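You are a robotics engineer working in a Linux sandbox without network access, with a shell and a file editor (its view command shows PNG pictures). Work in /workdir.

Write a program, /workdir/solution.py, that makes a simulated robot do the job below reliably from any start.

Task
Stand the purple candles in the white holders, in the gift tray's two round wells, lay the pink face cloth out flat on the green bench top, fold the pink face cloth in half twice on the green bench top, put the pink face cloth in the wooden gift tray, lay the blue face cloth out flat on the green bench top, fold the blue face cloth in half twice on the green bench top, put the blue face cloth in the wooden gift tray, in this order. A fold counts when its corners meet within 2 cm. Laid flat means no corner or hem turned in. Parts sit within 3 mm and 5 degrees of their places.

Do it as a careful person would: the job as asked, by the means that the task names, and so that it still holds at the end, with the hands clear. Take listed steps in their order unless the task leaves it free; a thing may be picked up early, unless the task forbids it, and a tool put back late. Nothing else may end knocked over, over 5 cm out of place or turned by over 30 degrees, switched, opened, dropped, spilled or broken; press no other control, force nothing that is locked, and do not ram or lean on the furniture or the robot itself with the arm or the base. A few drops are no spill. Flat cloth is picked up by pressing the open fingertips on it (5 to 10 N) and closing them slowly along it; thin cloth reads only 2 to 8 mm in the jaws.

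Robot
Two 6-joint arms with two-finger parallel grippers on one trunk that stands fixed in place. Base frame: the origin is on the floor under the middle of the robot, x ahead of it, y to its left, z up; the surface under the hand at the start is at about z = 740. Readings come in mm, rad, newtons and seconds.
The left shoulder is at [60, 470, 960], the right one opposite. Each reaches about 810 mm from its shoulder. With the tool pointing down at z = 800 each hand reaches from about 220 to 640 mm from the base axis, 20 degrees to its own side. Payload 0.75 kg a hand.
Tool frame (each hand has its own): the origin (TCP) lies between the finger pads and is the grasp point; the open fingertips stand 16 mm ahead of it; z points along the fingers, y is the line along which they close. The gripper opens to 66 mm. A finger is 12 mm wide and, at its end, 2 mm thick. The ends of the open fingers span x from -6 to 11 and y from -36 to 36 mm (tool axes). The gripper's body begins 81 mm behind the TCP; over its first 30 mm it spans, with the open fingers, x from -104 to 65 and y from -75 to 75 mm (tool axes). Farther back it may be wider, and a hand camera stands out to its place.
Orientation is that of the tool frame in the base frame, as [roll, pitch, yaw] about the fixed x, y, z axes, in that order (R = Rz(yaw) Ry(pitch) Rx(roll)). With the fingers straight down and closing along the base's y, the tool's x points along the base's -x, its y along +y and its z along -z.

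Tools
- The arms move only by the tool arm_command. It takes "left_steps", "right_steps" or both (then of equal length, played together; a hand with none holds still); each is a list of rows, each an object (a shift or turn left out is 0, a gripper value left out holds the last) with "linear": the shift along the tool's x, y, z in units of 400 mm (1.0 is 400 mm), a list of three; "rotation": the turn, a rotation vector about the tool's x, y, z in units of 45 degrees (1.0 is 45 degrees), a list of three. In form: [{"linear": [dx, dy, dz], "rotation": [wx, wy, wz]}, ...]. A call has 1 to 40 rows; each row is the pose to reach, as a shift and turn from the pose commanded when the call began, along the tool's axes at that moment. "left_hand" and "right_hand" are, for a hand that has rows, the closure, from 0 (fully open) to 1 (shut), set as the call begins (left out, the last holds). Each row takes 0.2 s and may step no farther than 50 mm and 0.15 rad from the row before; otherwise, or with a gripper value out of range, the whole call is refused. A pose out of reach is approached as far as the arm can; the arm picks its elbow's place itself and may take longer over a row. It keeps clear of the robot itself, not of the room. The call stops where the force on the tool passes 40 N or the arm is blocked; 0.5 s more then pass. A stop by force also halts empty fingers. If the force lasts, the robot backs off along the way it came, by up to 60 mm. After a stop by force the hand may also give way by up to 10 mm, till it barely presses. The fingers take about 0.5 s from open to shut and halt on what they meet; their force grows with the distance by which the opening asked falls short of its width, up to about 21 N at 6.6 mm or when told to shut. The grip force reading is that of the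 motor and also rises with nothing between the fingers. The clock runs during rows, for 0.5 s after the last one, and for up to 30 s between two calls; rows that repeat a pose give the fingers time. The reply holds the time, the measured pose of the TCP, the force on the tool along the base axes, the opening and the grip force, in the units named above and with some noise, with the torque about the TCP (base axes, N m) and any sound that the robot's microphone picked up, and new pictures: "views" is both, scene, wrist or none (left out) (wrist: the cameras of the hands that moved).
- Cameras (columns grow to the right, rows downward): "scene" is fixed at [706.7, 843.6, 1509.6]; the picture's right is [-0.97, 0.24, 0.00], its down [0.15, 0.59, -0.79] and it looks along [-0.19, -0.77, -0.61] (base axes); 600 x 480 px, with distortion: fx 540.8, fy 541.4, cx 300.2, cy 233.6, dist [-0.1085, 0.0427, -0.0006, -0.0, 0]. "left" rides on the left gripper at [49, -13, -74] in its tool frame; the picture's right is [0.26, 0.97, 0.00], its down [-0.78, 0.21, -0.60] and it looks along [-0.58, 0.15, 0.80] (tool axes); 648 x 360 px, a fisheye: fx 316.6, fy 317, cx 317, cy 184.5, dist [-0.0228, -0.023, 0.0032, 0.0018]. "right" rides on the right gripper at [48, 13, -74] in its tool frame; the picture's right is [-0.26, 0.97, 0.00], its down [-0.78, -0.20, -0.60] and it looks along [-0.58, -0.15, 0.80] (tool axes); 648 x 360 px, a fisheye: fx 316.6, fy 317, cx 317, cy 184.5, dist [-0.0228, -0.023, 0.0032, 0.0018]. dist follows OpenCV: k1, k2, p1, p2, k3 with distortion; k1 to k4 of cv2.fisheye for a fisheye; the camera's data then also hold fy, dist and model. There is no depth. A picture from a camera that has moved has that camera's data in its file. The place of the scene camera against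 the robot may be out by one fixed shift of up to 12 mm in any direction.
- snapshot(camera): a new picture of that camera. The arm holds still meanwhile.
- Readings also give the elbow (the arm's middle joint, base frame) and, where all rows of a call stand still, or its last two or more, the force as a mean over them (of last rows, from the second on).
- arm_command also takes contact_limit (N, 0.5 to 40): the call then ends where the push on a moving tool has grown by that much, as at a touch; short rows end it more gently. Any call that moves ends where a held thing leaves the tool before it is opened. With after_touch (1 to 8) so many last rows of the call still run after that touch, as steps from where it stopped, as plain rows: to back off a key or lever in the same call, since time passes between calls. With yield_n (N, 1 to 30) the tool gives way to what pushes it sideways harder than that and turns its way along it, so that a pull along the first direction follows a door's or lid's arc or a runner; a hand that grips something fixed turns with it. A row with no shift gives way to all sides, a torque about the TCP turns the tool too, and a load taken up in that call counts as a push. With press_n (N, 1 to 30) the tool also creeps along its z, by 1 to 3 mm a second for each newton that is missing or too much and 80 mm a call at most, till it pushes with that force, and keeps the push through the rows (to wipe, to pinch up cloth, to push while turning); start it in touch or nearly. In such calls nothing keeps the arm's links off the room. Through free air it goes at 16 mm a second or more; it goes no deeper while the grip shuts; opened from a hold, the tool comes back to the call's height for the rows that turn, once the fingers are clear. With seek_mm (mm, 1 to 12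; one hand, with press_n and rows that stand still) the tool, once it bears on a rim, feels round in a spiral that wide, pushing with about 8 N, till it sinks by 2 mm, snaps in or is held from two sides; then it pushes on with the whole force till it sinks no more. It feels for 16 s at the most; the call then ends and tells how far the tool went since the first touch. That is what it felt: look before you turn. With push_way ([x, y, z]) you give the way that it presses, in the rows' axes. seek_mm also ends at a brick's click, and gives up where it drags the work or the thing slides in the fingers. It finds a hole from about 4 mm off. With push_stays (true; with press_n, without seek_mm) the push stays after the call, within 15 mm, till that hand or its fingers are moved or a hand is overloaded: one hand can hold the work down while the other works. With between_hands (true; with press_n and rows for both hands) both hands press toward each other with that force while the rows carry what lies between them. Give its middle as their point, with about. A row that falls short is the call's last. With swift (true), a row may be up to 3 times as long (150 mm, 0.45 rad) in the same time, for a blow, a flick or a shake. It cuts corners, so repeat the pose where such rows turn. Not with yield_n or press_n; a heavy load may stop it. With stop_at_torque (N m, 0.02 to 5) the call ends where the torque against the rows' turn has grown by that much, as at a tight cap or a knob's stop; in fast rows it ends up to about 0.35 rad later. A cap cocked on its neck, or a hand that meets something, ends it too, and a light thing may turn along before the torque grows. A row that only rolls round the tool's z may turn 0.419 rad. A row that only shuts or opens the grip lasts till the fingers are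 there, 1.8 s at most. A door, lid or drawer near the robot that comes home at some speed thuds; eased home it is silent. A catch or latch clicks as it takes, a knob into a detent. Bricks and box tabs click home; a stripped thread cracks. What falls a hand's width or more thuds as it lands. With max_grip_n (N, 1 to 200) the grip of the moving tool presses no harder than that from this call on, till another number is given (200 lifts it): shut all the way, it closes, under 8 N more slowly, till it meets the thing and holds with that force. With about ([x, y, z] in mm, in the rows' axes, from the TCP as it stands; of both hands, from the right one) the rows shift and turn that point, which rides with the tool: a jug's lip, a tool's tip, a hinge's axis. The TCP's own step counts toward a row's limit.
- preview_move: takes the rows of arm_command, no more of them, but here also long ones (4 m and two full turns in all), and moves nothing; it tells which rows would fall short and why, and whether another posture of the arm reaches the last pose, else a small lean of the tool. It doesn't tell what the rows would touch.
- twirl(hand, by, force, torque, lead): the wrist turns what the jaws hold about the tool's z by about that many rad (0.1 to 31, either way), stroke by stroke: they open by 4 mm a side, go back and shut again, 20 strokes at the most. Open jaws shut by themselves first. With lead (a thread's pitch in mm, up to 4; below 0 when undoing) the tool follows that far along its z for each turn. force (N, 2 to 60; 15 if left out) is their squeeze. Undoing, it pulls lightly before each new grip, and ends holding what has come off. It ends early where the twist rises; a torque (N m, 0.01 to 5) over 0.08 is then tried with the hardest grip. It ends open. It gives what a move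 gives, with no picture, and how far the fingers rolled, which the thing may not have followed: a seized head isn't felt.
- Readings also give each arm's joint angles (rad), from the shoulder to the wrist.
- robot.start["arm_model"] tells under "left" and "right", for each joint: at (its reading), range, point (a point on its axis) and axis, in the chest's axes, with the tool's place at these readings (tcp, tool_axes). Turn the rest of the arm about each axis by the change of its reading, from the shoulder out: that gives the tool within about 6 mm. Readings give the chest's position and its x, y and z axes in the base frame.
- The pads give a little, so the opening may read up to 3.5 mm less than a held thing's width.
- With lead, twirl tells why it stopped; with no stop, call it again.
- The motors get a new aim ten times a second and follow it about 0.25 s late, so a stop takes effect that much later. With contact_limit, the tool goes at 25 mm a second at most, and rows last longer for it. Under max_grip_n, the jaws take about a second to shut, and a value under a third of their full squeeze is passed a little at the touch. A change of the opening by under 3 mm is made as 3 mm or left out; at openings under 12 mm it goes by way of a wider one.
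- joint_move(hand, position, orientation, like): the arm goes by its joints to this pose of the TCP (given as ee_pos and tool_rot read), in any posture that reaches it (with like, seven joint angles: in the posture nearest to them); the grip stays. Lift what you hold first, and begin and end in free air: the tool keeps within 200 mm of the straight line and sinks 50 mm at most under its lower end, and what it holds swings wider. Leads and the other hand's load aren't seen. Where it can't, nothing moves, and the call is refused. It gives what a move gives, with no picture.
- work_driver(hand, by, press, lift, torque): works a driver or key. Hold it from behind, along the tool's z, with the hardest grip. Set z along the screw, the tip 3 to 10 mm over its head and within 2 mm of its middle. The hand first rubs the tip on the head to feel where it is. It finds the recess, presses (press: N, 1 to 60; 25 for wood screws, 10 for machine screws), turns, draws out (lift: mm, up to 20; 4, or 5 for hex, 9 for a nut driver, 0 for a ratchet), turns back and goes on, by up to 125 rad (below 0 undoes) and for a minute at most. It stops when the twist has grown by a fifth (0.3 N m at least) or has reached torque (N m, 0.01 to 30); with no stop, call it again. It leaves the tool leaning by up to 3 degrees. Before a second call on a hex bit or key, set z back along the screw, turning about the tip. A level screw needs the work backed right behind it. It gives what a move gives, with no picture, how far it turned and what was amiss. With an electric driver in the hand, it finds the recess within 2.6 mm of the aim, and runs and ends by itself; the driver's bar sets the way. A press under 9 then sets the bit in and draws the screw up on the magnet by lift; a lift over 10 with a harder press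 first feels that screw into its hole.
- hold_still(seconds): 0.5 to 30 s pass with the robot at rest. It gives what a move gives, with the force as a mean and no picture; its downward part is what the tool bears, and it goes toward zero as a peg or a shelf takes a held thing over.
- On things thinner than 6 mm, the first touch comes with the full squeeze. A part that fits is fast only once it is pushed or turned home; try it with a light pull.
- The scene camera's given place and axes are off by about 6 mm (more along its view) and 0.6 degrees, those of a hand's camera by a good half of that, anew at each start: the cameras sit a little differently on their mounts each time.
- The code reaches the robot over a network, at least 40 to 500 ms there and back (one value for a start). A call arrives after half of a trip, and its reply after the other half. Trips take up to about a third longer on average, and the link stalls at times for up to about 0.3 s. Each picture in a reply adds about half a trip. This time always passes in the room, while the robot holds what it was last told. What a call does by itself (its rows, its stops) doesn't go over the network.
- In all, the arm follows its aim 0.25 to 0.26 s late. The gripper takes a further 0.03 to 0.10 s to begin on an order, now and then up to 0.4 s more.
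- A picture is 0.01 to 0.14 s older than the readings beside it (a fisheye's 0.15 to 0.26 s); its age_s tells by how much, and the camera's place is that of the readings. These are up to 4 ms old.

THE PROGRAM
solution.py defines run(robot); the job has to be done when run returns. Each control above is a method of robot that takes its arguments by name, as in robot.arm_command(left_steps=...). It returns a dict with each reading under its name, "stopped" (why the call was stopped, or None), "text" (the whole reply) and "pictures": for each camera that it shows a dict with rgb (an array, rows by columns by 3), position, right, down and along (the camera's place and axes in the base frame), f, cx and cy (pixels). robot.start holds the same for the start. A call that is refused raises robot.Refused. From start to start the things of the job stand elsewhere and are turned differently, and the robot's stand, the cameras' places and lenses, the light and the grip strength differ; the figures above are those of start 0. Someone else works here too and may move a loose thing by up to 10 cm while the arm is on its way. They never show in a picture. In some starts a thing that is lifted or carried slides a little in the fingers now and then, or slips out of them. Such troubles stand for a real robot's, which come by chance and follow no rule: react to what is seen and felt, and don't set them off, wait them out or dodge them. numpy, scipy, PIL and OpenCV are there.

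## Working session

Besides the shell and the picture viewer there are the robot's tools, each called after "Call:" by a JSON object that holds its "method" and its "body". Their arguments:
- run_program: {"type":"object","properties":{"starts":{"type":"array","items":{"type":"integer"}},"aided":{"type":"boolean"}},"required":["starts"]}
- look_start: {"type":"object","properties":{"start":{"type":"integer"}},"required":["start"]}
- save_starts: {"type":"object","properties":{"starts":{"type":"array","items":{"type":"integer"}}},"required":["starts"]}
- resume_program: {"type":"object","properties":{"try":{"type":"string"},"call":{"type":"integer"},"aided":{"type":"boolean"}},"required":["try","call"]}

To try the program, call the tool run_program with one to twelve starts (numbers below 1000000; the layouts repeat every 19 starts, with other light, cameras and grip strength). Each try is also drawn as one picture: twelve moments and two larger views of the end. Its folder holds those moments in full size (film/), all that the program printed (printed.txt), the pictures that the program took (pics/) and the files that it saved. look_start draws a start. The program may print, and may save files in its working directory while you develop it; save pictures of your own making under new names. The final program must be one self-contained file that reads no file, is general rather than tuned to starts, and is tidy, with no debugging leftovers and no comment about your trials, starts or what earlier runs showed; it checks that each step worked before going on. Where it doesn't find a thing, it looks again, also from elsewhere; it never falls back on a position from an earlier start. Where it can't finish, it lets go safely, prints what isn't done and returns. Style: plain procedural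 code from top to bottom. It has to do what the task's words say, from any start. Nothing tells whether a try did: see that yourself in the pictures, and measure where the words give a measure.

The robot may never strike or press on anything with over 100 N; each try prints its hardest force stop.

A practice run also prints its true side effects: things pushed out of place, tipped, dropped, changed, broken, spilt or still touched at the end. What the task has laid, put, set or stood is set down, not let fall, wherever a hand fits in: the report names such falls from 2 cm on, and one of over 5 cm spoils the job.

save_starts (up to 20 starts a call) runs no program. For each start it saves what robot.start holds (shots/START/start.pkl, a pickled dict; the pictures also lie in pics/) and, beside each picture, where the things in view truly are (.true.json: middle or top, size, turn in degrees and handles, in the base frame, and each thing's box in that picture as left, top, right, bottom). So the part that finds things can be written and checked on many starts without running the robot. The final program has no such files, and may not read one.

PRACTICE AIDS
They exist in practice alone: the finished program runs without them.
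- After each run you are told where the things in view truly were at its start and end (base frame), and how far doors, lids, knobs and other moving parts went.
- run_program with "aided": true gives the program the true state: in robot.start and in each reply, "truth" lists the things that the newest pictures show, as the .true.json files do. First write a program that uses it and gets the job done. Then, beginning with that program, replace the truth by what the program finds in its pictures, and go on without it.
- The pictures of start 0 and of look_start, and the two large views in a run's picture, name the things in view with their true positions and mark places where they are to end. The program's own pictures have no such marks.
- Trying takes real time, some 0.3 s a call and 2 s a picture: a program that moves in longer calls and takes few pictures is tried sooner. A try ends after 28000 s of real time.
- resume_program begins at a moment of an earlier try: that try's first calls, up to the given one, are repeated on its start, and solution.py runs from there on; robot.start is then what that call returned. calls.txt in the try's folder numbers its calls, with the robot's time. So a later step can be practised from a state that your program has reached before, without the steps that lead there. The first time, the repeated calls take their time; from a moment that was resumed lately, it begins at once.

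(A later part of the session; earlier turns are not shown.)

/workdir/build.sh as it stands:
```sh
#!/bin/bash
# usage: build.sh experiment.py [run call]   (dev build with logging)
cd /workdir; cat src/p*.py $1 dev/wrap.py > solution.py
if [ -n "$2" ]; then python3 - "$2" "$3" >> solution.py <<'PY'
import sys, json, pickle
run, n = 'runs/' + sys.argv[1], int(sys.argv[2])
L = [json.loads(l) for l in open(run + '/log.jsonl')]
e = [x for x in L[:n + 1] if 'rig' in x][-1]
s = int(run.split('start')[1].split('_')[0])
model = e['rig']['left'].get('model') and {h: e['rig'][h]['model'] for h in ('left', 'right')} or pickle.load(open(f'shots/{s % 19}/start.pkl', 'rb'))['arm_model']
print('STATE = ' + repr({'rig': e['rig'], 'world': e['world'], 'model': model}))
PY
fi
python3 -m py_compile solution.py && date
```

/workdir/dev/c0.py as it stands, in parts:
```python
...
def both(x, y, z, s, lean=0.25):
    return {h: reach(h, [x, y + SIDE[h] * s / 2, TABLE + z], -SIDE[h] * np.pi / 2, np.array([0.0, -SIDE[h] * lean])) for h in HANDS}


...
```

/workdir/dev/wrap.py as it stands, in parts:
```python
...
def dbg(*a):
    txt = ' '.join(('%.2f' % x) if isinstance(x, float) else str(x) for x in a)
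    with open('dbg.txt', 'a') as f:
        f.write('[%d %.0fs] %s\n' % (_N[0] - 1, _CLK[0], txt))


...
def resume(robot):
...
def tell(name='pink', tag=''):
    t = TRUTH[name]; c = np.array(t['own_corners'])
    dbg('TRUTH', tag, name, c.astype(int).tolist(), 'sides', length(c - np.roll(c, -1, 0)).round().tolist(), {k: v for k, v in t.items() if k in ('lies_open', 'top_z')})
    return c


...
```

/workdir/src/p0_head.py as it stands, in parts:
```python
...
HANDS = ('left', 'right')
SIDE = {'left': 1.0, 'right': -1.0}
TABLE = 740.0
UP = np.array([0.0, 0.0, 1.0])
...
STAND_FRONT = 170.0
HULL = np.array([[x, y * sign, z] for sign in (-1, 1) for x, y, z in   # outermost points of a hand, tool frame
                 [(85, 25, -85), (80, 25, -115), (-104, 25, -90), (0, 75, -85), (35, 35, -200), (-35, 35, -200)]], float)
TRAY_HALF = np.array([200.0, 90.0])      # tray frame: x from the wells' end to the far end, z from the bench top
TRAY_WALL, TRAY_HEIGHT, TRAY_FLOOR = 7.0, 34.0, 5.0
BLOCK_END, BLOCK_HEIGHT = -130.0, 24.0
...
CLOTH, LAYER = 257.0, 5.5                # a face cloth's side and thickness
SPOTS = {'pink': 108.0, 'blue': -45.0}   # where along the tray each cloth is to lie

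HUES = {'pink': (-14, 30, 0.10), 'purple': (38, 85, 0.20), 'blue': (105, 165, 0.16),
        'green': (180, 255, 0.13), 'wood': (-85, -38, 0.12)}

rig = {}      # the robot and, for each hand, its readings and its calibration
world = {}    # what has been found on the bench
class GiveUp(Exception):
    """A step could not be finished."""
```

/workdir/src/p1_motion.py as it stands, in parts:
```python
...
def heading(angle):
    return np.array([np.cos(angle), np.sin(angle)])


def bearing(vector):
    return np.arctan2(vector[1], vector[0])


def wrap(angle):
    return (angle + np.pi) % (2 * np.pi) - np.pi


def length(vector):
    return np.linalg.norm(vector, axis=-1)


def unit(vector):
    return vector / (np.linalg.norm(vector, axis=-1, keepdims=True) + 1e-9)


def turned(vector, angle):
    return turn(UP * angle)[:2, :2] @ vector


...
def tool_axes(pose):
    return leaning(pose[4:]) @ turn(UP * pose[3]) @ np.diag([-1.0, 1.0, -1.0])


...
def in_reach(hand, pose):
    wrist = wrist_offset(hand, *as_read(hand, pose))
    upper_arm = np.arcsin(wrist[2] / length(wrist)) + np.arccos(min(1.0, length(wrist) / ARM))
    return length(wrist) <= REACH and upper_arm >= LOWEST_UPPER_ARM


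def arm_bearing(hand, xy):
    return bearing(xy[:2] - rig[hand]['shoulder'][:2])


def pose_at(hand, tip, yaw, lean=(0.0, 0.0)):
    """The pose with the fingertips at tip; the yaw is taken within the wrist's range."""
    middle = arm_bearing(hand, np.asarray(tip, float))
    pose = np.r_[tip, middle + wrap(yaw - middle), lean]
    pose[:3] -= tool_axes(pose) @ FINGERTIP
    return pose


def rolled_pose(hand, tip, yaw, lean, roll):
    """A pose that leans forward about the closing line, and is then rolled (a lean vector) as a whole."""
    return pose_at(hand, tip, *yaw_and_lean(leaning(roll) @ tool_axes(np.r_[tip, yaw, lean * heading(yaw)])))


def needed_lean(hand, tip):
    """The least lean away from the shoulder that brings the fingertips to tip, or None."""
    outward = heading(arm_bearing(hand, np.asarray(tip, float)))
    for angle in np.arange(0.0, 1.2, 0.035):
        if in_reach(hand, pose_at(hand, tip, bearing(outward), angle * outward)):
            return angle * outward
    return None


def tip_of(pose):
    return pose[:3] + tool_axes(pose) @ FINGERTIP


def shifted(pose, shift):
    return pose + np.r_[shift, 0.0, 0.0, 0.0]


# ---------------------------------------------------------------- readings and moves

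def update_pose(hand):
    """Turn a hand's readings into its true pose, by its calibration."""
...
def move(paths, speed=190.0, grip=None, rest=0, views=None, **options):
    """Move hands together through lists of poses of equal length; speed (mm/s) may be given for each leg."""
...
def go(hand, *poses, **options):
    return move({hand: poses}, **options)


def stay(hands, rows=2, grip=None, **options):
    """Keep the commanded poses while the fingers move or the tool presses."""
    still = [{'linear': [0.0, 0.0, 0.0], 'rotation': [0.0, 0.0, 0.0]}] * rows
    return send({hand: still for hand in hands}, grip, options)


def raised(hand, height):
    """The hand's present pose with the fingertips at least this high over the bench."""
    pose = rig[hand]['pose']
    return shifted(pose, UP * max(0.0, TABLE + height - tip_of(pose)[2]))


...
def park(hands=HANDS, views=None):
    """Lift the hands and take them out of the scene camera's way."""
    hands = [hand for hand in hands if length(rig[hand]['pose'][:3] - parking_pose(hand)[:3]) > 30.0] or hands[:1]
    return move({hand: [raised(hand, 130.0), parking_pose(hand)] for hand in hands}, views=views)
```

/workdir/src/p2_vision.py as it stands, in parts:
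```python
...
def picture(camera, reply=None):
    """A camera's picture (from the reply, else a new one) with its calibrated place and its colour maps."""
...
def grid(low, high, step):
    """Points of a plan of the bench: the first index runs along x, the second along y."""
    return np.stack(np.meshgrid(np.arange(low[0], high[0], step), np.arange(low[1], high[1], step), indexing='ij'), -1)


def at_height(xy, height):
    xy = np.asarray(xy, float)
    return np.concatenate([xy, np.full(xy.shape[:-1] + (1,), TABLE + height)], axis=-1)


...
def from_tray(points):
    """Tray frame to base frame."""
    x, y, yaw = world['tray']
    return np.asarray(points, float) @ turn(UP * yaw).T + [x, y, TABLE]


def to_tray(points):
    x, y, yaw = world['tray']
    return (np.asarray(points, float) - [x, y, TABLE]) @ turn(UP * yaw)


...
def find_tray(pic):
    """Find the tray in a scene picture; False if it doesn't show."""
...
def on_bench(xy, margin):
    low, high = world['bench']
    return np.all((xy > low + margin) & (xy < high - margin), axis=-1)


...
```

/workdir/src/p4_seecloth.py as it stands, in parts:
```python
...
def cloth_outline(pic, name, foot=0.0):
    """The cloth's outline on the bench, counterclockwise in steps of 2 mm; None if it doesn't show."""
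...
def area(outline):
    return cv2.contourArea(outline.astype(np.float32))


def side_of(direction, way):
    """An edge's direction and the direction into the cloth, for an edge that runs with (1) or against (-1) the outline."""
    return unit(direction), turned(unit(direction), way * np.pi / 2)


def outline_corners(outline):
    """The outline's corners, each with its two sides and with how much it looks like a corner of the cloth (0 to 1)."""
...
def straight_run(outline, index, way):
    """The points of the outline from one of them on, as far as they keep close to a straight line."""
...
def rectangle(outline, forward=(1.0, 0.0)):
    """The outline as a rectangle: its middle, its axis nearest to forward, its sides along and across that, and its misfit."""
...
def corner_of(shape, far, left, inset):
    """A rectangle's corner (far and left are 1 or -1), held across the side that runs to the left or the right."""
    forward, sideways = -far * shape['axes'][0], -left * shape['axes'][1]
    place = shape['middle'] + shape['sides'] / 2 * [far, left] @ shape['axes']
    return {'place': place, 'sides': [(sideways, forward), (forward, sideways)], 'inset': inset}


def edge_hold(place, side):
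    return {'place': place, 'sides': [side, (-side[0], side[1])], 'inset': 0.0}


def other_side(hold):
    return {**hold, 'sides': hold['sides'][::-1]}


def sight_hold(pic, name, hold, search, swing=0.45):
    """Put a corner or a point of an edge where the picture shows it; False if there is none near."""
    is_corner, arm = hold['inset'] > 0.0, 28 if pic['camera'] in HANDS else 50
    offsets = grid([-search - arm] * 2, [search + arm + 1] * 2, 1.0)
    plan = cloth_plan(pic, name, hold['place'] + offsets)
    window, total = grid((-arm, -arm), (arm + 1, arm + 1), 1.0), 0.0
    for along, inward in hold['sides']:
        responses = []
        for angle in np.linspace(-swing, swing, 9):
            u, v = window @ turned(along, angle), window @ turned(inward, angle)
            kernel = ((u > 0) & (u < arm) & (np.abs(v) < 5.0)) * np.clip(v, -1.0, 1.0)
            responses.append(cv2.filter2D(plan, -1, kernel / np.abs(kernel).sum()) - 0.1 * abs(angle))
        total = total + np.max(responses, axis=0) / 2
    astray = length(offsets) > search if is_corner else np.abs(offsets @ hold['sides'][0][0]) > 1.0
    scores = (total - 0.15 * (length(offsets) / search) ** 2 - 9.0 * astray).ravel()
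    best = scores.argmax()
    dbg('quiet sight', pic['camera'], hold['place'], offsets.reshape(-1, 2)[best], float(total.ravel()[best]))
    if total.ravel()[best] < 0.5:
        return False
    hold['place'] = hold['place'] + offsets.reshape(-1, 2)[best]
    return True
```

View /workdir/view/a.png

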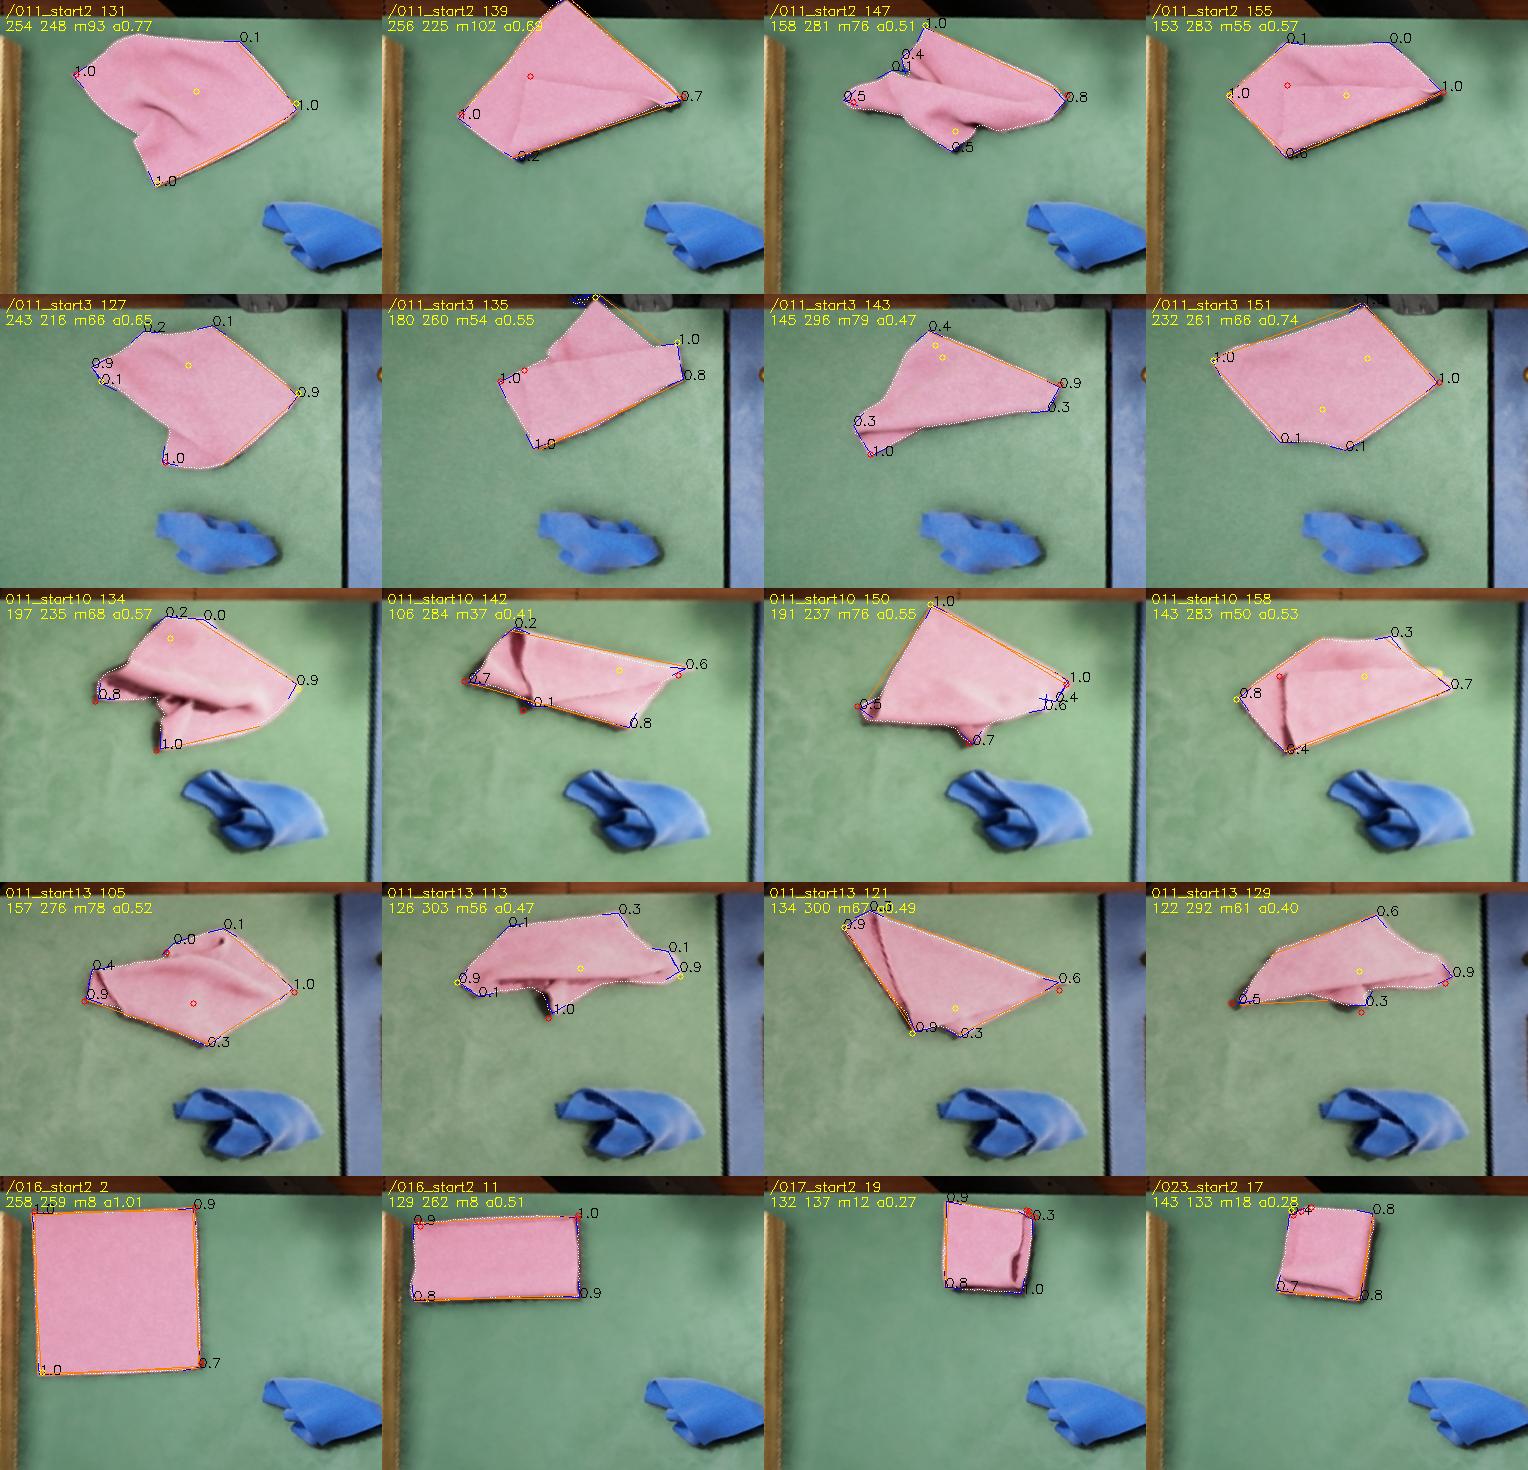

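```bash
cd /workdir && grep -n "needed_lean" src/*.py; python3 - <<'E'
s=open('src/p1_motion.py').read()
a=s.index('def needed_lean'); b=s.index('def tip_of')
s=s[:a]+'''def reaching(hand, tip, yaw, lean=(0.0, 0.0)):
    """The pose at this lean, or leaning as much farther away from the shoulder as the reach needs."""
    outward = heading(arm_bearing(hand, np.asarray(tip, float)))
    for angle in np.arange(0.0, 1.2, 0.035):
        pose = pose_at(hand, tip, yaw, lean + angle * outward)
        if in_reach(hand, pose):
            break
    return pose


'''+s[b:]
s=s.replace('''def shifted(pose, shift):
    return pose + np.r_[shift, 0.0, 0.0, 0.0]
''','''def shifted(pose, shift):
    return pose + np.r_[shift, 0.0, 0.0, 0.0]


def backed(pose, distance):
    return shifted(pose, -distance * tool_axes(pose)[:, 2])
''')
open('src/p1_motion.py','w').write(s)
s=open('src/p4_seecloth.py').read()
s=s.replace("""            responses.append(cv2.filter2D(plan, -1, kernel / np.abs(kernel).sum()) - 0.1 * abs(angle))
""","""            in_view = np.maximum(cv2.filter2D(known, -1, np.abs(kernel)), 0.6 * np.abs(kernel).sum())
            responses.append(cv2.filter2D(plan, -1, kernel) / in_view - 0.1 * abs(angle))
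""")
s=s.replace("""    window, total = grid((-arm, -arm), (arm + 1, arm + 1), 1.0), 0.0
""","""    known, window, total = (plan != 0).astype(np.float32), grid((-arm, -arm), (arm + 1, arm + 1), 1.0), 0.0
""")
open('src/p4_seecloth.py','w').write(s)
s=open('src/p0_head.py').read()
s=s.replace("""
HUES = {""","""FAR_LOOK, NEAR_LOOK = (115.0, 0.0, 40), (45.0, 15.0, 16)   # distance back, distance past the place, how far to search
SCOOP = [(-7.0, 0.55, 54.0), (1.0, 0.55, 45.0), (9.0, 0.65, 36.0), (18.0, 0.8, 28.0)]   # depth, roll, opening

HUES = {""")
open('src/p0_head.py','w').write(s)
E
cat > src/p5_cloth.py <<'E'
# ---------------------------------------------------------------- taking hold of cloth

def can_take(hand, pose):
    """Whether the hand reaches a pose, clear of its stand, the tray, the candles and what stands beside the bench."""
    points = pose[:3] + HULL @ tool_axes(pose).T
    local = to_tray(points)
    over_tray = np.all(np.abs(local[:, :2]) < TRAY_HALF + 12.0, axis=1)
    least = np.select([points[:, 0] < STAND_FRONT + 6.0, over_tray & (local[:, 0] < BLOCK_END + 10.0), over_tray,
                       np.abs(points[:, 1] - world['bench'][:, 1].mean()) > np.ptp(world['bench'][:, 1]) / 2 + 45.0],
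                      [135.0, 88.0, TRAY_HEIGHT + 8.0, 80.0], 15.0)
    return np.all(local[:, 2] > least) and abs(pose[3] - arm_bearing(hand, pose)) < 2.6 and in_reach(hand, pose)


def holding(hands):
    return all(0.8 < rig[hand]['width'] < 22.0 for hand in hands)


def carry(stations, **options):
    """Take cloth through stations, each a pose by hand; None if it slipped or the hands were held up."""
    reply = move({hand: [station[hand] for station in stations] for hand in stations[0]}, **options)
    arrived = all(length(rig[hand]['pose'][:3] - pose[:3]) < 45.0 for hand, pose in stations[-1].items())
    if not (arrived and holding(stations[0])): dbg('CARRY FAILED', arrived, [rig[h]['width'] for h in stations[0]])
    return reply if arrived and holding(stations[0]) else None


def pressing(hands, force):
    way = np.mean([rig[hand]['sent_axes'].T @ -UP for hand in hands], axis=0)
    return {'press_n': force, 'push_way': way.tolist()}


def correct_height(hand, error):
    rig[hand]['shift'] = rig[hand]['shift'] - UP * np.clip(0.7 * error, -5.0, 5.0)
    update_pose(hand)


def let_go_of_cloth(hands, opening=40.0):
    stay(hands, 2, grip=opening)
    move({hand: [raised(hand, 60.0)] for hand in hands})


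def look_at_holds(name, holds, poses, look):
    """Bring the hands, turned as in poses, over their holds and correct these; False if one doesn't show."""
    back, past, search = look
    paths = {}
    for hand, pose in poses.items():
        view = backed(shifted(pose, at_height(holds[hand]['place'] + past * heading(pose[3]), 0.0) - tip_of(pose)), back)
        paths[hand] = [raised(hand, 130.0), shifted(view, UP * 25.0), view] if look == FAR_LOOK else [view]
    reply = move(paths, speed=200.0 if look == FAR_LOOK else 140.0, grip=30.0, rest=2, views='wrist')
    return all([sight_hold(picture(hand, reply), name, holds[hand], search) for hand in holds])


def pinch_ways(hand, hold, swings, wanted_lean):
    """The cost, the lean and the pose of each way in which a hand can pinch a hold across its first side."""
    (along, inward), ways = hold['sides'][0], []
    tip = at_height(hold['place'] + hold['inset'] * along + 3.0 * inward, 0.0)
    for swing, lean in itertools.product(swings, np.arange(-0.6, 0.86, 0.06)):
        pose = pose_at(hand, tip, bearing(along) + swing, lean * heading(bearing(along) + swing))
        if in_reach(hand, backed(pose, 100.0)) and can_take(hand, shifted(pose, UP * -4.0)):
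            ways.append((abs(np.sin(swing)) + abs(lean - wanted_lean), lean, pose))
    return ways


def hand_extent(lean):
    """How far a hand stands out from its fingertips in the direction in which it faces."""
    return max(104.0 * np.cos(lean) - 100.0 * np.sin(lean), 50.0 - 216.0 * np.sin(lean))


def pinch_poses(holds):
    """The best poses for one hand or for both to pinch their holds, or None."""
    if len(holds) == 1:
        (hand, hold), = holds.items()
        ways = [way for choice in (hold, other_side(hold))
                for way in pinch_ways(hand, choice, (0.0, 0.5, -0.5, np.pi, np.pi + 0.5, np.pi - 0.5), 0.0)]
        return {hand: min(ways, key=lambda way: way[0])[2]} if ways else None
    spacing = length(holds['left']['place'] - holds['right']['place']) - sum(hold['inset'] for hold in holds.values())
    ways = [(left[0] + right[0], left[2], right[2])
            for left, right in itertools.product(*(pinch_ways(hand, holds[hand], (0.0, 0.3, -0.3), 0.24) for hand in HANDS))
            if hand_extent(left[1]) + hand_extent(right[1]) + 20.0 < spacing]
    return dict(zip(HANDS, min(ways, key=lambda way: way[0])[1:])) if ways else None


def pinch(name, holds):
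    """Close in on holds by the hands' cameras and pinch the cloth there; False if a hand comes away empty."""
    poses = pinch_poses(holds)
    for look in (FAR_LOOK, NEAR_LOOK):
        if poses is None or not look_at_holds(name, holds, poses, look):
            dbg('NOT SIGHTED' if poses else 'NO POSES')
            return False
        poses = pinch_poses(holds)
    if poses is None:
        dbg('NO POSES')
        return False
    hands = list(poses)
    move({hand: [shifted(pose, UP * height) for height in (30.0, 10.0, 0.0)] for hand, pose in poses.items()},
         speed=[120.0, 100.0, 40.0])
    stay(hands, 7, **pressing(hands, 6.0))
    heights = {hand: tip_of(rig[hand]['pose'])[2] - TABLE for hand in hands}
    stay(hands, 4, grip=0.0, **pressing(hands, 6.0))
    for hand in hands: dbg('pinched', hand, poses[hand], 'z %.1f' % heights[hand], tip_of(rig[hand]['pose']) - tip_of(poses[hand]), 'W', rig[hand]['width'])
    if not holding(hands):
        let_go_of_cloth(hands)
        return False
    for hand in hands:
        if rig[hand]['width'] < 4.5:
            correct_height(hand, heights[hand] - 1.5)
    return True


def scoop(hand, name, hold, lean):
    """Slide a finger under all layers of a folded cloth's edge and grip them; False if the hand comes away empty."""
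    along, inward = hold['sides'][0]
    view = {hand: rolled_pose(hand, at_height(hold['place'], 0.0), bearing(along), 0.0, 0.5 * inward)}
    if not all(look_at_holds(name, {hand: hold}, view, look) for look in (FAR_LOOK, NEAR_LOOK)):
        return False
    edge = edge_hold(hold['place'] + hold['inset'] * along, (along, inward))

    def jaws(depth, roll, opening):
        middle = at_height(edge['place'] + depth * inward, 0.0) + opening / 2 * np.r_[np.cos(roll) * inward, np.sin(roll)]
        return rolled_pose(hand, middle, bearing(along), lean, roll * inward)

    if not look_at_holds(name, {hand: edge}, {hand: jaws(*SCOOP[0])}, NEAR_LOOK):
        return False
    start = jaws(*SCOOP[0])
    go(hand, *(shifted(start, UP * height) for height in (25.0, 10.0, 0.0)), speed=[120.0, 100.0, 40.0], grip=SCOOP[0][2])
    stay([hand], 8, **pressing([hand], 4.0))
    lowest = tip_of(rig[hand]['pose'])[2] - abs(rig[hand]['axes'][2, 1]) * rig[hand]['width'] / 2 - TABLE
    correct_height(hand, lowest / 0.7)
    for step in SCOOP[1:]:
        go(hand, jaws(*step), speed=25.0, grip=step[2], rest=2, **pressing([hand], 4.0))
    stay([hand], 4, grip=0.0, **pressing([hand], 4.0))
    hold['depth'] = (tip_of(rig[hand]['pose'])[:2] - edge['place']) @ inward
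    dbg('scooped', hand, 'z %.1f depth %.1f' % (lowest, hold['depth']), 'W', rig[hand]['width'])
    return holding([hand])


# ---------------------------------------------------------------- laying a cloth out flat

def drag_out(hand):
    """Let the cloth hang from one hand, and draw it out along the bench in front of the robot."""
    start = max(world['tray'][1] + TRAY_HALF[1] + 55.0, -45.0)
    end = min(start + 355.0, world['bench'][1, 1] - 40.0) if hand == 'left' else start + 150.0
    pose = rig[hand]['pose']
    lifted = [reaching(hand, at_height(tip_of(pose)[:2], max(190.0, tip_of(pose)[2] - TABLE)), pose[3], pose[4:]),
              reaching(hand, at_height([385.0, start + 60.0], 375.0), 0.0)]
    drawn = [reaching(hand, at_height([385.0, y], height), 0.0)
             for y, height in ((start, 360.0), ((start + end) / 2, 185.0), (end, 10.0))]
    if carry([{hand: pose} for pose in lifted], speed=200.0):
        carry([{hand: pose} for pose in drawn], speed=170.0)
    let_go_of_cloth([hand], 50.0)


def facing_pair(middle, height, spacing):
    """Poses of both hands that hold a hem across the robot's front."""
    lean = next(lean for lean in np.arange(0.25, 1.5, 0.05) if 2 * hand_extent(lean) + 20.0 < spacing)
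    return {hand: reaching(hand, at_height(middle + [0.0, SIDE[hand] * spacing / 2], height),
                           -SIDE[hand] * np.pi / 2, np.array([0.0, -SIDE[hand] * lean])) for hand in HANDS}


def lay_down(holds):
    """Let the cloth hang between both hands, and lay it down from the far side toward the robot."""
    full, corners = CLOTH - 35.0, [SIDE[hand] for hand in HANDS if holds[hand]['inset'] > 0.0]
    gap = length(tip_of(rig['left']['pose']) - tip_of(rig['right']['pose']))
    spacing = min(full, gap + (15.0 if len(corners) == 2 else 3.0))
    across = max(world['tray'][1] + TRAY_HALF[1] + CLOTH / 2 + 22.0, -40.0) + sum(corners) * (full - spacing) / 2
    top = 280.0 if len(corners) == 2 else 340.0
    start, hung = {hand: raised(hand, 50.0) for hand in HANDS}, facing_pair(np.array([470.0, across]), top, spacing)
    stations = [start]
    for share in (0.25, 0.5, 0.75):
        poses = {hand: start[hand] + share * (hung[hand] - start[hand]) for hand in HANDS}
        line = tip_of(poses['left']) - tip_of(poses['right'])
        stations.append({hand: shifted(poses[hand], SIDE[hand] * unit(line) * (gap - length(line)) / 2) for hand in HANDS})
    way = [facing_pair(np.array([x, across]), height, spacing)
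           for x, height in ((610.0, top), (470.0, 160.0), (340.0, 40.0), (303.0, 6.0))]
    if carry(stations + [hung], speed=170.0) and carry(way[:1], rest=1) and carry(way[1:], speed=150.0):
        let_go_of_cloth(HANDS)


def hem_holds(outline, corners):
    """Pairs of holds along a stretch of the outline that begins at a corner, each with its merit."""
    pairs = []
    for first, second in itertools.permutations(corners, 2):
        line = second['place'] - first['place']
        facing = min(first['sides'][0][0] @ unit(line), -second['sides'][1][0] @ unit(line))
        if 0.75 * CLOTH < length(line) < CLOTH + 18.0 and facing > 0.8:
            pairs.append((1.5 * first['merit'] * second['merit'] * facing, first, other_side(second)))
    for corner, way in itertools.product(corners, (1, -1)):
        run = straight_run(outline, corner['index'], way)
        span = min(length(run[-1] - corner['place']) - 18.0, CLOTH - 20.0)
        if span > 135.0:
            index = np.abs(length(run - corner['place']) - span).argmin()
            point = edge_hold(run[index], side_of(run[index - 20] - run[index], -way))
            pairs.append((0.9 * corner['merit'] * span / CLOTH, corner if way == 1 else other_side(corner), point))
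    return pairs


def spread_out(name, pic, outline, both_hands, missed):
    """One move toward a flat cloth: lay it down by a hem if both hands can take one, else draw it out by a corner."""
    corners = outline_corners(outline)
    for corner in corners:
        corner['merit'] *= 0.5 ** sum(length(corner['place'] - place) < 25.0 for place in missed)
        if not on_bench(corner['place'], -20.0): corner['merit'] *= 0.3
    options = [(merit, dict(zip(HANDS, holds))) for merit, *pair in hem_holds(outline, corners) if both_hands
               for holds in (pair, pair[::-1]) if merit > 0.3
               and unit(holds[0]['place'] - holds[1]['place'])[1] > -0.35]
    options.sort(key=lambda option: -option[0] - 0.01 * unit(option[1]['left']['place'] - option[1]['right']['place'])[1])
    toward_camera = unit(pic['position'][:2] - outline.mean(axis=0))
    corners.sort(key=lambda corner: -corner['merit'] * (1.0 + 0.3 * unit(corner['place'] - outline.mean(axis=0)) @ toward_camera))
    options += [(corner['merit'], {hand: corner}) for hand in HANDS for corner in corners]
    for merit, holds in options:
        if pinch_poses(holds):
            dbg('PLAN', '%.2f' % merit, {h: (x['place'], x['inset']) for h, x in holds.items()})
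            missed += [hold['place'] for hold in holds.values()]
            if pinch(name, holds):
                missed.clear()
                lay_down(holds) if len(holds) == 2 else drag_out(*holds)
            return len(holds)
    raise GiveUp('the %s face cloth is out of reach' % name)


# ---------------------------------------------------------------- folding and packing

def far_corners(shape):
    return {hand: corner_of(shape, 1, SIDE[hand], 17.0) for hand in HANDS}


def fold_once(name, shape):
    """Bring the far corners onto the near ones with both hands; False if the cloth was left unfolded."""
    holds, goals = far_corners(shape), {}
    if not pinch(name, holds):
        return False
    starts = {hand: rig[hand]['pose'] for hand in HANDS}
    for hand, hold in holds.items():
        goals[hand] = corner_of(shape, -1, SIDE[hand], (tip_of(starts[hand])[:2] - hold['place']) @ hold['sides'][0][0])
        goals[hand]['place'] += hold['place'] - far_corners(shape)[hand]['place'] + 10.0 * shape['axes'][0]
    dbg('insets', [g['inset'] for g in goals.values()])

    def station(share, height):
        poses = {}
        for hand, goal in goals.items():
            (along, inward), start = goal['sides'][0], starts[hand]
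            end = goal['place'] + goal['inset'] * along + 5.0 * inward - 3.0 * shape['axes'][1]
            yaw = start[3] + 2 * share * wrap(bearing(along) - start[3])
            poses[hand] = reaching(hand, at_height(tip_of(start)[:2] * (1 - share) + end * share, height), yaw,
                                   start[4:] * (1 - share) + 0.1 * heading(yaw) * share)
        return poses

    arc = [(0.06, 35.0), (0.25, 78.0), (0.5, 95.0), (0.72, 78.0), (0.87, 38.0)]
    reply = carry([station(*step) for step in arc], speed=120.0, rest=2, views='wrist')
    if reply is None:
        return False
    for hand, goal in goals.items():
        sight_hold(picture(hand, reply), name, goal, 24, 0.2)
    if carry([station(0.97, 24.0), station(1.0, 11.0)], speed=60.0, rest=1) is None:
        return False
    dbg('fold 1 at', [tip_of(rig[h]['pose']) - tip_of(station(1.0, 11.0)[h]) for h in HANDS])
    let_go_of_cloth(HANDS, 30.0)
    return True


def fold_again(name, shape):
    """Turn the strip's left half over like a page with the left hand; False if the strip was left unfolded."""
    hand, lean, hold = 'left', 0.3, other_side(corner_of(shape, -1, 1, 60.0))
    scene_error = -hold['place']
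    if not scoop(hand, name, hold, lean):
        return False
    scene_error += hold['place']
    tip = tip_of(rig[hand]['pose'])[:2]
    inset, span = (tip - hold['place']) @ shape['axes'][0], shape['sides'][1] - 14.0

    def page(place, height, roll, axis):
        return {hand: rolled_pose(hand, at_height(place, height), bearing(axis) - np.pi / 2, lean, roll * axis)}

    across = np.array([0.0, 1.0])
    nearest = next(y for y in np.arange(0.0, 400.0, 5.0) if in_reach(hand, page([365.0, y], 25.0, 0.75, across)[hand]))
    start, tail = np.array([365.0, max(nearest + span, tip[1])]), tip - span * shape['axes'][1]
    for place in np.linspace(tip, start, 10):
        tail = place - span * unit(place - tail)
    axis = unit(start - tail)
    reply = carry([{hand: shifted(rig[hand]['pose'], UP * 16.0)}, page(start, 24.0, -0.4, axis)], speed=120.0, rest=1, views='both')
    if reply is None:
        return False
    forward = turned(axis, -np.pi / 2)
    corner = {'place': tail - inset * forward - scene_error, 'sides': [(forward, axis), (axis, forward)], 'inset': inset}
    if sight_hold(picture('scene', reply), name, corner, 35, 0.2):
        tail = corner['place'] + scene_error + inset * forward
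    axis = unit(start - tail)
    edge = edge_hold(tail - 12.0 * turned(axis, -np.pi / 2), (turned(axis, -np.pi / 2), axis))
    dbg('tail', tail, 'inset %.1f' % inset, 'scene error', scene_error)

    def station(share, height, roll):
        end = tail + ((edge['place'] - tail) @ axis + 13.0) * axis
        return page(start + share * (end - start), height, roll, axis)

    arc = [(0.06, 45.0, -0.3), (0.25, 85.0, -0.1), (0.5, 100.0, 0.3), (0.68, 88.0, 0.65), (0.85, 58.0, 0.75)]
    reply = carry([station(*step) for step in arc], speed=120.0, rest=2, views='wrist')
    if reply is None:
        return False
    sight_hold(picture(hand, reply), name, edge, 22, 0.15)
    if carry([station(0.96, 39.0, 0.75), station(1.0, 25.0, 0.75)], speed=60.0, rest=1) is None:
        return False
    dbg('fold 2 at', tip_of(rig[hand]['pose']) - tip_of(station(1.0, 25.0, 0.75)[hand]), 'W', rig[hand]['width'])
    stay([hand], 2, grip=26.0)
    go(hand, station(1.08, 40.0, 0.65)[hand], station(1.12, 80.0, 0.45)[hand], speed=80.0)
    return True


def put_in_tray(name, shape):
    """Carry the folded cloth by its open edge and lay it in the tray; False if it didn't get there."""
    hand, yaw = 'right', world['tray'][2]
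    way = [(40.0, 165.0, 0.7), (35.0, 115.0, 0.65), (0.0, 75.0, 0.6), (-18.0, 45.0, 0.6), (-24.0, 22.0, 0.55)]

    def station(across, height, roll, lean):
        tip = from_tray([SPOTS[name] - 6.0, across, height])
        return rolled_pose(hand, tip, yaw, lean, roll * heading(yaw + np.pi / 2))

    lean = next((lean for lean in np.arange(0.0, 0.7, 0.05) if all(in_reach(hand, station(*step, lean)) for step in way)), 0.7)
    if not scoop(hand, name, other_side(corner_of(shape, -1, -1, 60.0)), lean):
        return False
    pose = rig[hand]['pose']
    carry([{hand: shifted(pose, UP * 35.0)}], speed=100.0, rest=1, views='both')
    if not carry([{hand: shifted(pose, [0.0, -10.0, 150.0])}, {hand: station(*way[0], lean)}], speed=120.0, rest=2, views='both'):
        return False
    dbg('over tray W', rig[hand]['width'], 'lean %.2f' % lean)
    if not carry([{hand: station(*step, lean)} for step in way[1:]], speed=80.0, rest=1, views='wrist'):
        return False
    stay([hand], 2, grip=32.0)
    go(hand, station(-42.0, 42.0, 0.5, lean), station(-60.0, 95.0, 0.4, lean), speed=80.0)
    return True


def has_shape(shape, folds):
    """Whether the outline is that of a cloth that lies flat (0 folds) or is neatly folded once or twice."""
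    wanted = np.array([[CLOTH, CLOTH], [CLOTH / 2 + 3.0, CLOTH + 4.0], [CLOTH / 2 + 6.0, CLOTH / 2 + 5.0]])[folds]
    return np.abs(shape['sides'] - wanted).max() < 16.0 and shape['misfit'] < (17.0, 19.0, 24.0)[folds]


def lies_in_tray(name, pic):
    outline = cloth_outline(pic, name, 18.0)
    if outline is None:
        return False
    shape = rectangle(outline)
    off = to_tray(at_height(shape['middle'], 0.0))[:2] - [SPOTS[name], 0.0]
    dbg('in tray', shape['sides'], 'misfit %.0f' % shape['misfit'], off)
    return np.abs(off).max() < 35.0 and shape['sides'].max() < 170.0


def free_hands():
    """After a move that went wrong: lay down what still hangs from a hand, and open both."""
    high = [hand for hand in HANDS if holding([hand]) and tip_of(rig[hand]['pose'])[2] > TABLE + 45.0]
    shut = [hand for hand in HANDS if rig[hand]['width'] < 22.0 and hand not in high[:1]]
    if shut:
        let_go_of_cloth(shut)
    if high:
        park([hand for hand in HANDS if hand != high[0]])
        drag_out(high[0])


def pack_cloth(name):
    """Lay a cloth out flat, fold it twice and put it in the tray; a look after each move tells what comes next."""
    folds, missed, stale, widest = 0, [], 0, 0.0
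    for _ in range(MOVES):
        free_hands()
        pic = picture('scene', park(views='scene'))
        tell(name, 'folds %d' % folds)
        if folds == 3 and lies_in_tray(name, pic):
            return
        outline = cloth_outline(pic, name)
        if outline is None:
            continue
        shape = rectangle(outline)
        dbg('SHAPE', folds, shape['sides'], 'misfit %.0f area %.2f' % (shape['misfit'], area(outline) / CLOTH ** 2), shape['middle'])
        if folds == 3 or not has_shape(shape, folds):
            folds = 0
        if folds == 2:
            find_tray(pic)
            folds += put_in_tray(name, shape)
        elif folds == 1:
            folds += fold_again(name, shape)
        elif has_shape(shape, 0) and shape['axes'][0, 0] > 0.96 and pinch_poses(far_corners(shape)):
            folds += fold_once(name, shape)
            stale, widest = 0, 0.0
        else:
            stale = 0 if area(outline) > 1.03 * widest else stale + 1
            widest = max(widest, area(outline))
            if spread_out(name, pic, outline, stale < 2, missed) == 1:
                stale, widest = 0, 0.0
    raise GiveUp('the %s face cloth could not be folded and packed' % name)


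E
cat > dev/x.py <<'E'
MOVES = 7


def run(robot):
    resume(robot)
    pack_cloth('pink')
E
./build.sh dev/x.py 011_start2 131
```

```text
src/p1_motion.py:85:def needed_lean(hand, tip):
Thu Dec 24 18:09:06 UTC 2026
```

```bash
cd /workdir && ls && wc -l src/*.py dev/x.py dev/wrap.py && cat build.sh last.sh dev/x.py dev/wrap.py
```

```text
__pycache__
build.sh
dev
last.sh
pics
runs
sheet.py
shots
solution.py
src
start0
tools_sheet.py
view
   51 src/p0_head.py
  236 src/p1_motion.py
  306 src/p2_vision.py
  314 src/p3_parts.py
  119 src/p4_seecloth.py
  389 src/p5_cloth.py
    6 dev/x.py
   91 dev/wrap.py
 1512 total
#!/bin/bash
# usage: build.sh experiment.py [run call]   (dev build with logging)
cd /workdir; cat src/p*.py $1 dev/wrap.py > solution.py
if [ -n "$2" ]; then python3 - "$2" "$3" >> solution.py <<'PY'
import sys, json, pickle
run, n = 'runs/' + sys.argv[1], int(sys.argv[2])
L = [json.loads(l) for l in open(run + '/log.jsonl')]
e = [x for x in L[:n + 1] if 'rig' in x][-1]
s = int(run.split('start')[1].split('_')[0])
model = e['rig']['left'].get('model') and {h: e['rig'][h]['model'] for h in ('left', 'right')} or pickle.load(open(f'shots/{s % 19}/start.pkl', 'rb'))['arm_model']
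print('STATE = ' + repr({'rig': e['rig'], 'world': e['world'], 'model': model}))
PY
fi
python3 -m py_compile solution.py && date
#!/bin/bash
R=$(ls -d /workdir/runs/* | tail -1); echo $R; grep -v quiet $R/dbg.txt | sed "s/array//g; s/  */ /g; s/'//g; s/\[ /[/g" | cut -c1-${1:-230}; date
MOVES = 7


def run(robot):
    resume(robot)
    pack_cloth('pink')


# ======== development only ========
import json as _json, time as _time, traceback as _tb, pickle as _pk
_N = [0]; _T0 = [0]; TRUTH = {}; _CLK = [0]
np.set_printoptions(precision=1, suppress=True, linewidth=200)


def dbg(*a):
    txt = ' '.join(('%.2f' % x) if isinstance(x, float) else str(x) for x in a)
    with open('dbg.txt', 'a') as f:
        f.write('[%d %.0fs] %s\n' % (_N[0] - 1, _CLK[0], txt))


def dump(name, **k):
    with open('d%03d_%s.pkl' % (_N[0] - 1, name), 'wb') as f:
        _pk.dump(k, f)


def _plain(v):
    if isinstance(v, dict): return {k: _plain(x) for k, x in v.items() if k not in ('robot', 'model_')}
    if isinstance(v, (list, tuple)): return [_plain(x) for x in v]
    return v.tolist() if hasattr(v, 'tolist') else v


def _log(name, kw, r):
    e = {k: v for k, v in r.items() if k not in ('pictures', 'text', 'arm_model')}
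    e['call'] = name; e['real'] = _time.time() - _T0[0]
    e['kw'] = {k: (len(v) if k.endswith('steps') else v) for k, v in kw.items()}
    e['last'] = {k: v[-1] for k, v in kw.items() if k.endswith('steps')}
    e['pics'] = {c: {k: v for k, v in p.items() if k != 'rgb'} for c, p in (r.get('pictures') or {}).items()}
    if e['pics']:
        e['rig'] = rig; e['world'] = {k: v for k, v in world.items() if k != 'heaps'}
    for c, p in (r.get('pictures') or {}).items():
        cv2.imwrite('n%03d_%s.png' % (_N[0], c), np.ascontiguousarray(p['rgb'][:, :, ::-1]))
    for t in r.get('truth') or []:
        if 'cloth' in t['name']: TRUTH[t['name'].split()[0]] = t
    with open('log.jsonl', 'a') as f:
        f.write(_json.dumps(_plain(e)) + '\n')
    _N[0] += 1; _CLK[0] = r.get('clock', _CLK[0])
    if r.get('stopped'): dbg('STOPPED', r['stopped'][:110])
    for k in r:
        if 'out of reach' in k: dbg('SHORT', k[:6], r[k])
    if 'sound' in r.get('text', ''): dbg('SOUND', [l for l in r['text'].split('\n') if 'sound' in l])


class _Proxy:
    def __init__(self, robot):
        self._r = robot; self.start = robot.start; self.Refused = robot.Refused
        _T0[0] = _time.time(); _log('start', {}, robot.start)

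    def __getattr__(self, name):
        def call(**kw):
            r = getattr(self._r, name)(**kw)
            _log(name, kw, r)
            return r
        return call


def _arr(v):
    if isinstance(v, dict): return {k: (x if k == 'model' else _arr(x)) for k, x in v.items()}
    if isinstance(v, list):
        try: return np.array(v, float) if v and v[0] is not None and not isinstance(v[0], str) else v
        except Exception: return v
    return v


def resume(robot):
    rig.clear(); world.clear()
    rig.update(_arr(STATE['rig'])); world.update(_arr(STATE['world'])); rig['robot'] = robot
    for h in HANDS:
        rig[h]['model'] = STATE['model'][h]; rig[h]['lead'] = np.zeros(7)
    take_readings(robot.hold_still(seconds=0.5))
    for h in HANDS: rig[h]['sent_axes'] = rig[h]['read_axes']


def tell(name='pink', tag=''):
    t = TRUTH[name]; c = np.array(t['own_corners'])
    dbg('TRUTH', tag, name, c.astype(int).tolist(), 'sides', length(c - np.roll(c, -1, 0)).round().tolist(), {k: v for k, v in t.items() if k in ('lies_open', 'top_z')})
    return c


_run = run


def run(robot):
    try:
        _run(_Proxy(robot))
    except Exception:
        dbg(_tb.format_exc()); print(_tb.format_exc()[-700:])
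    print('real %.0f s' % (_time.time() - _T0[0]))
```

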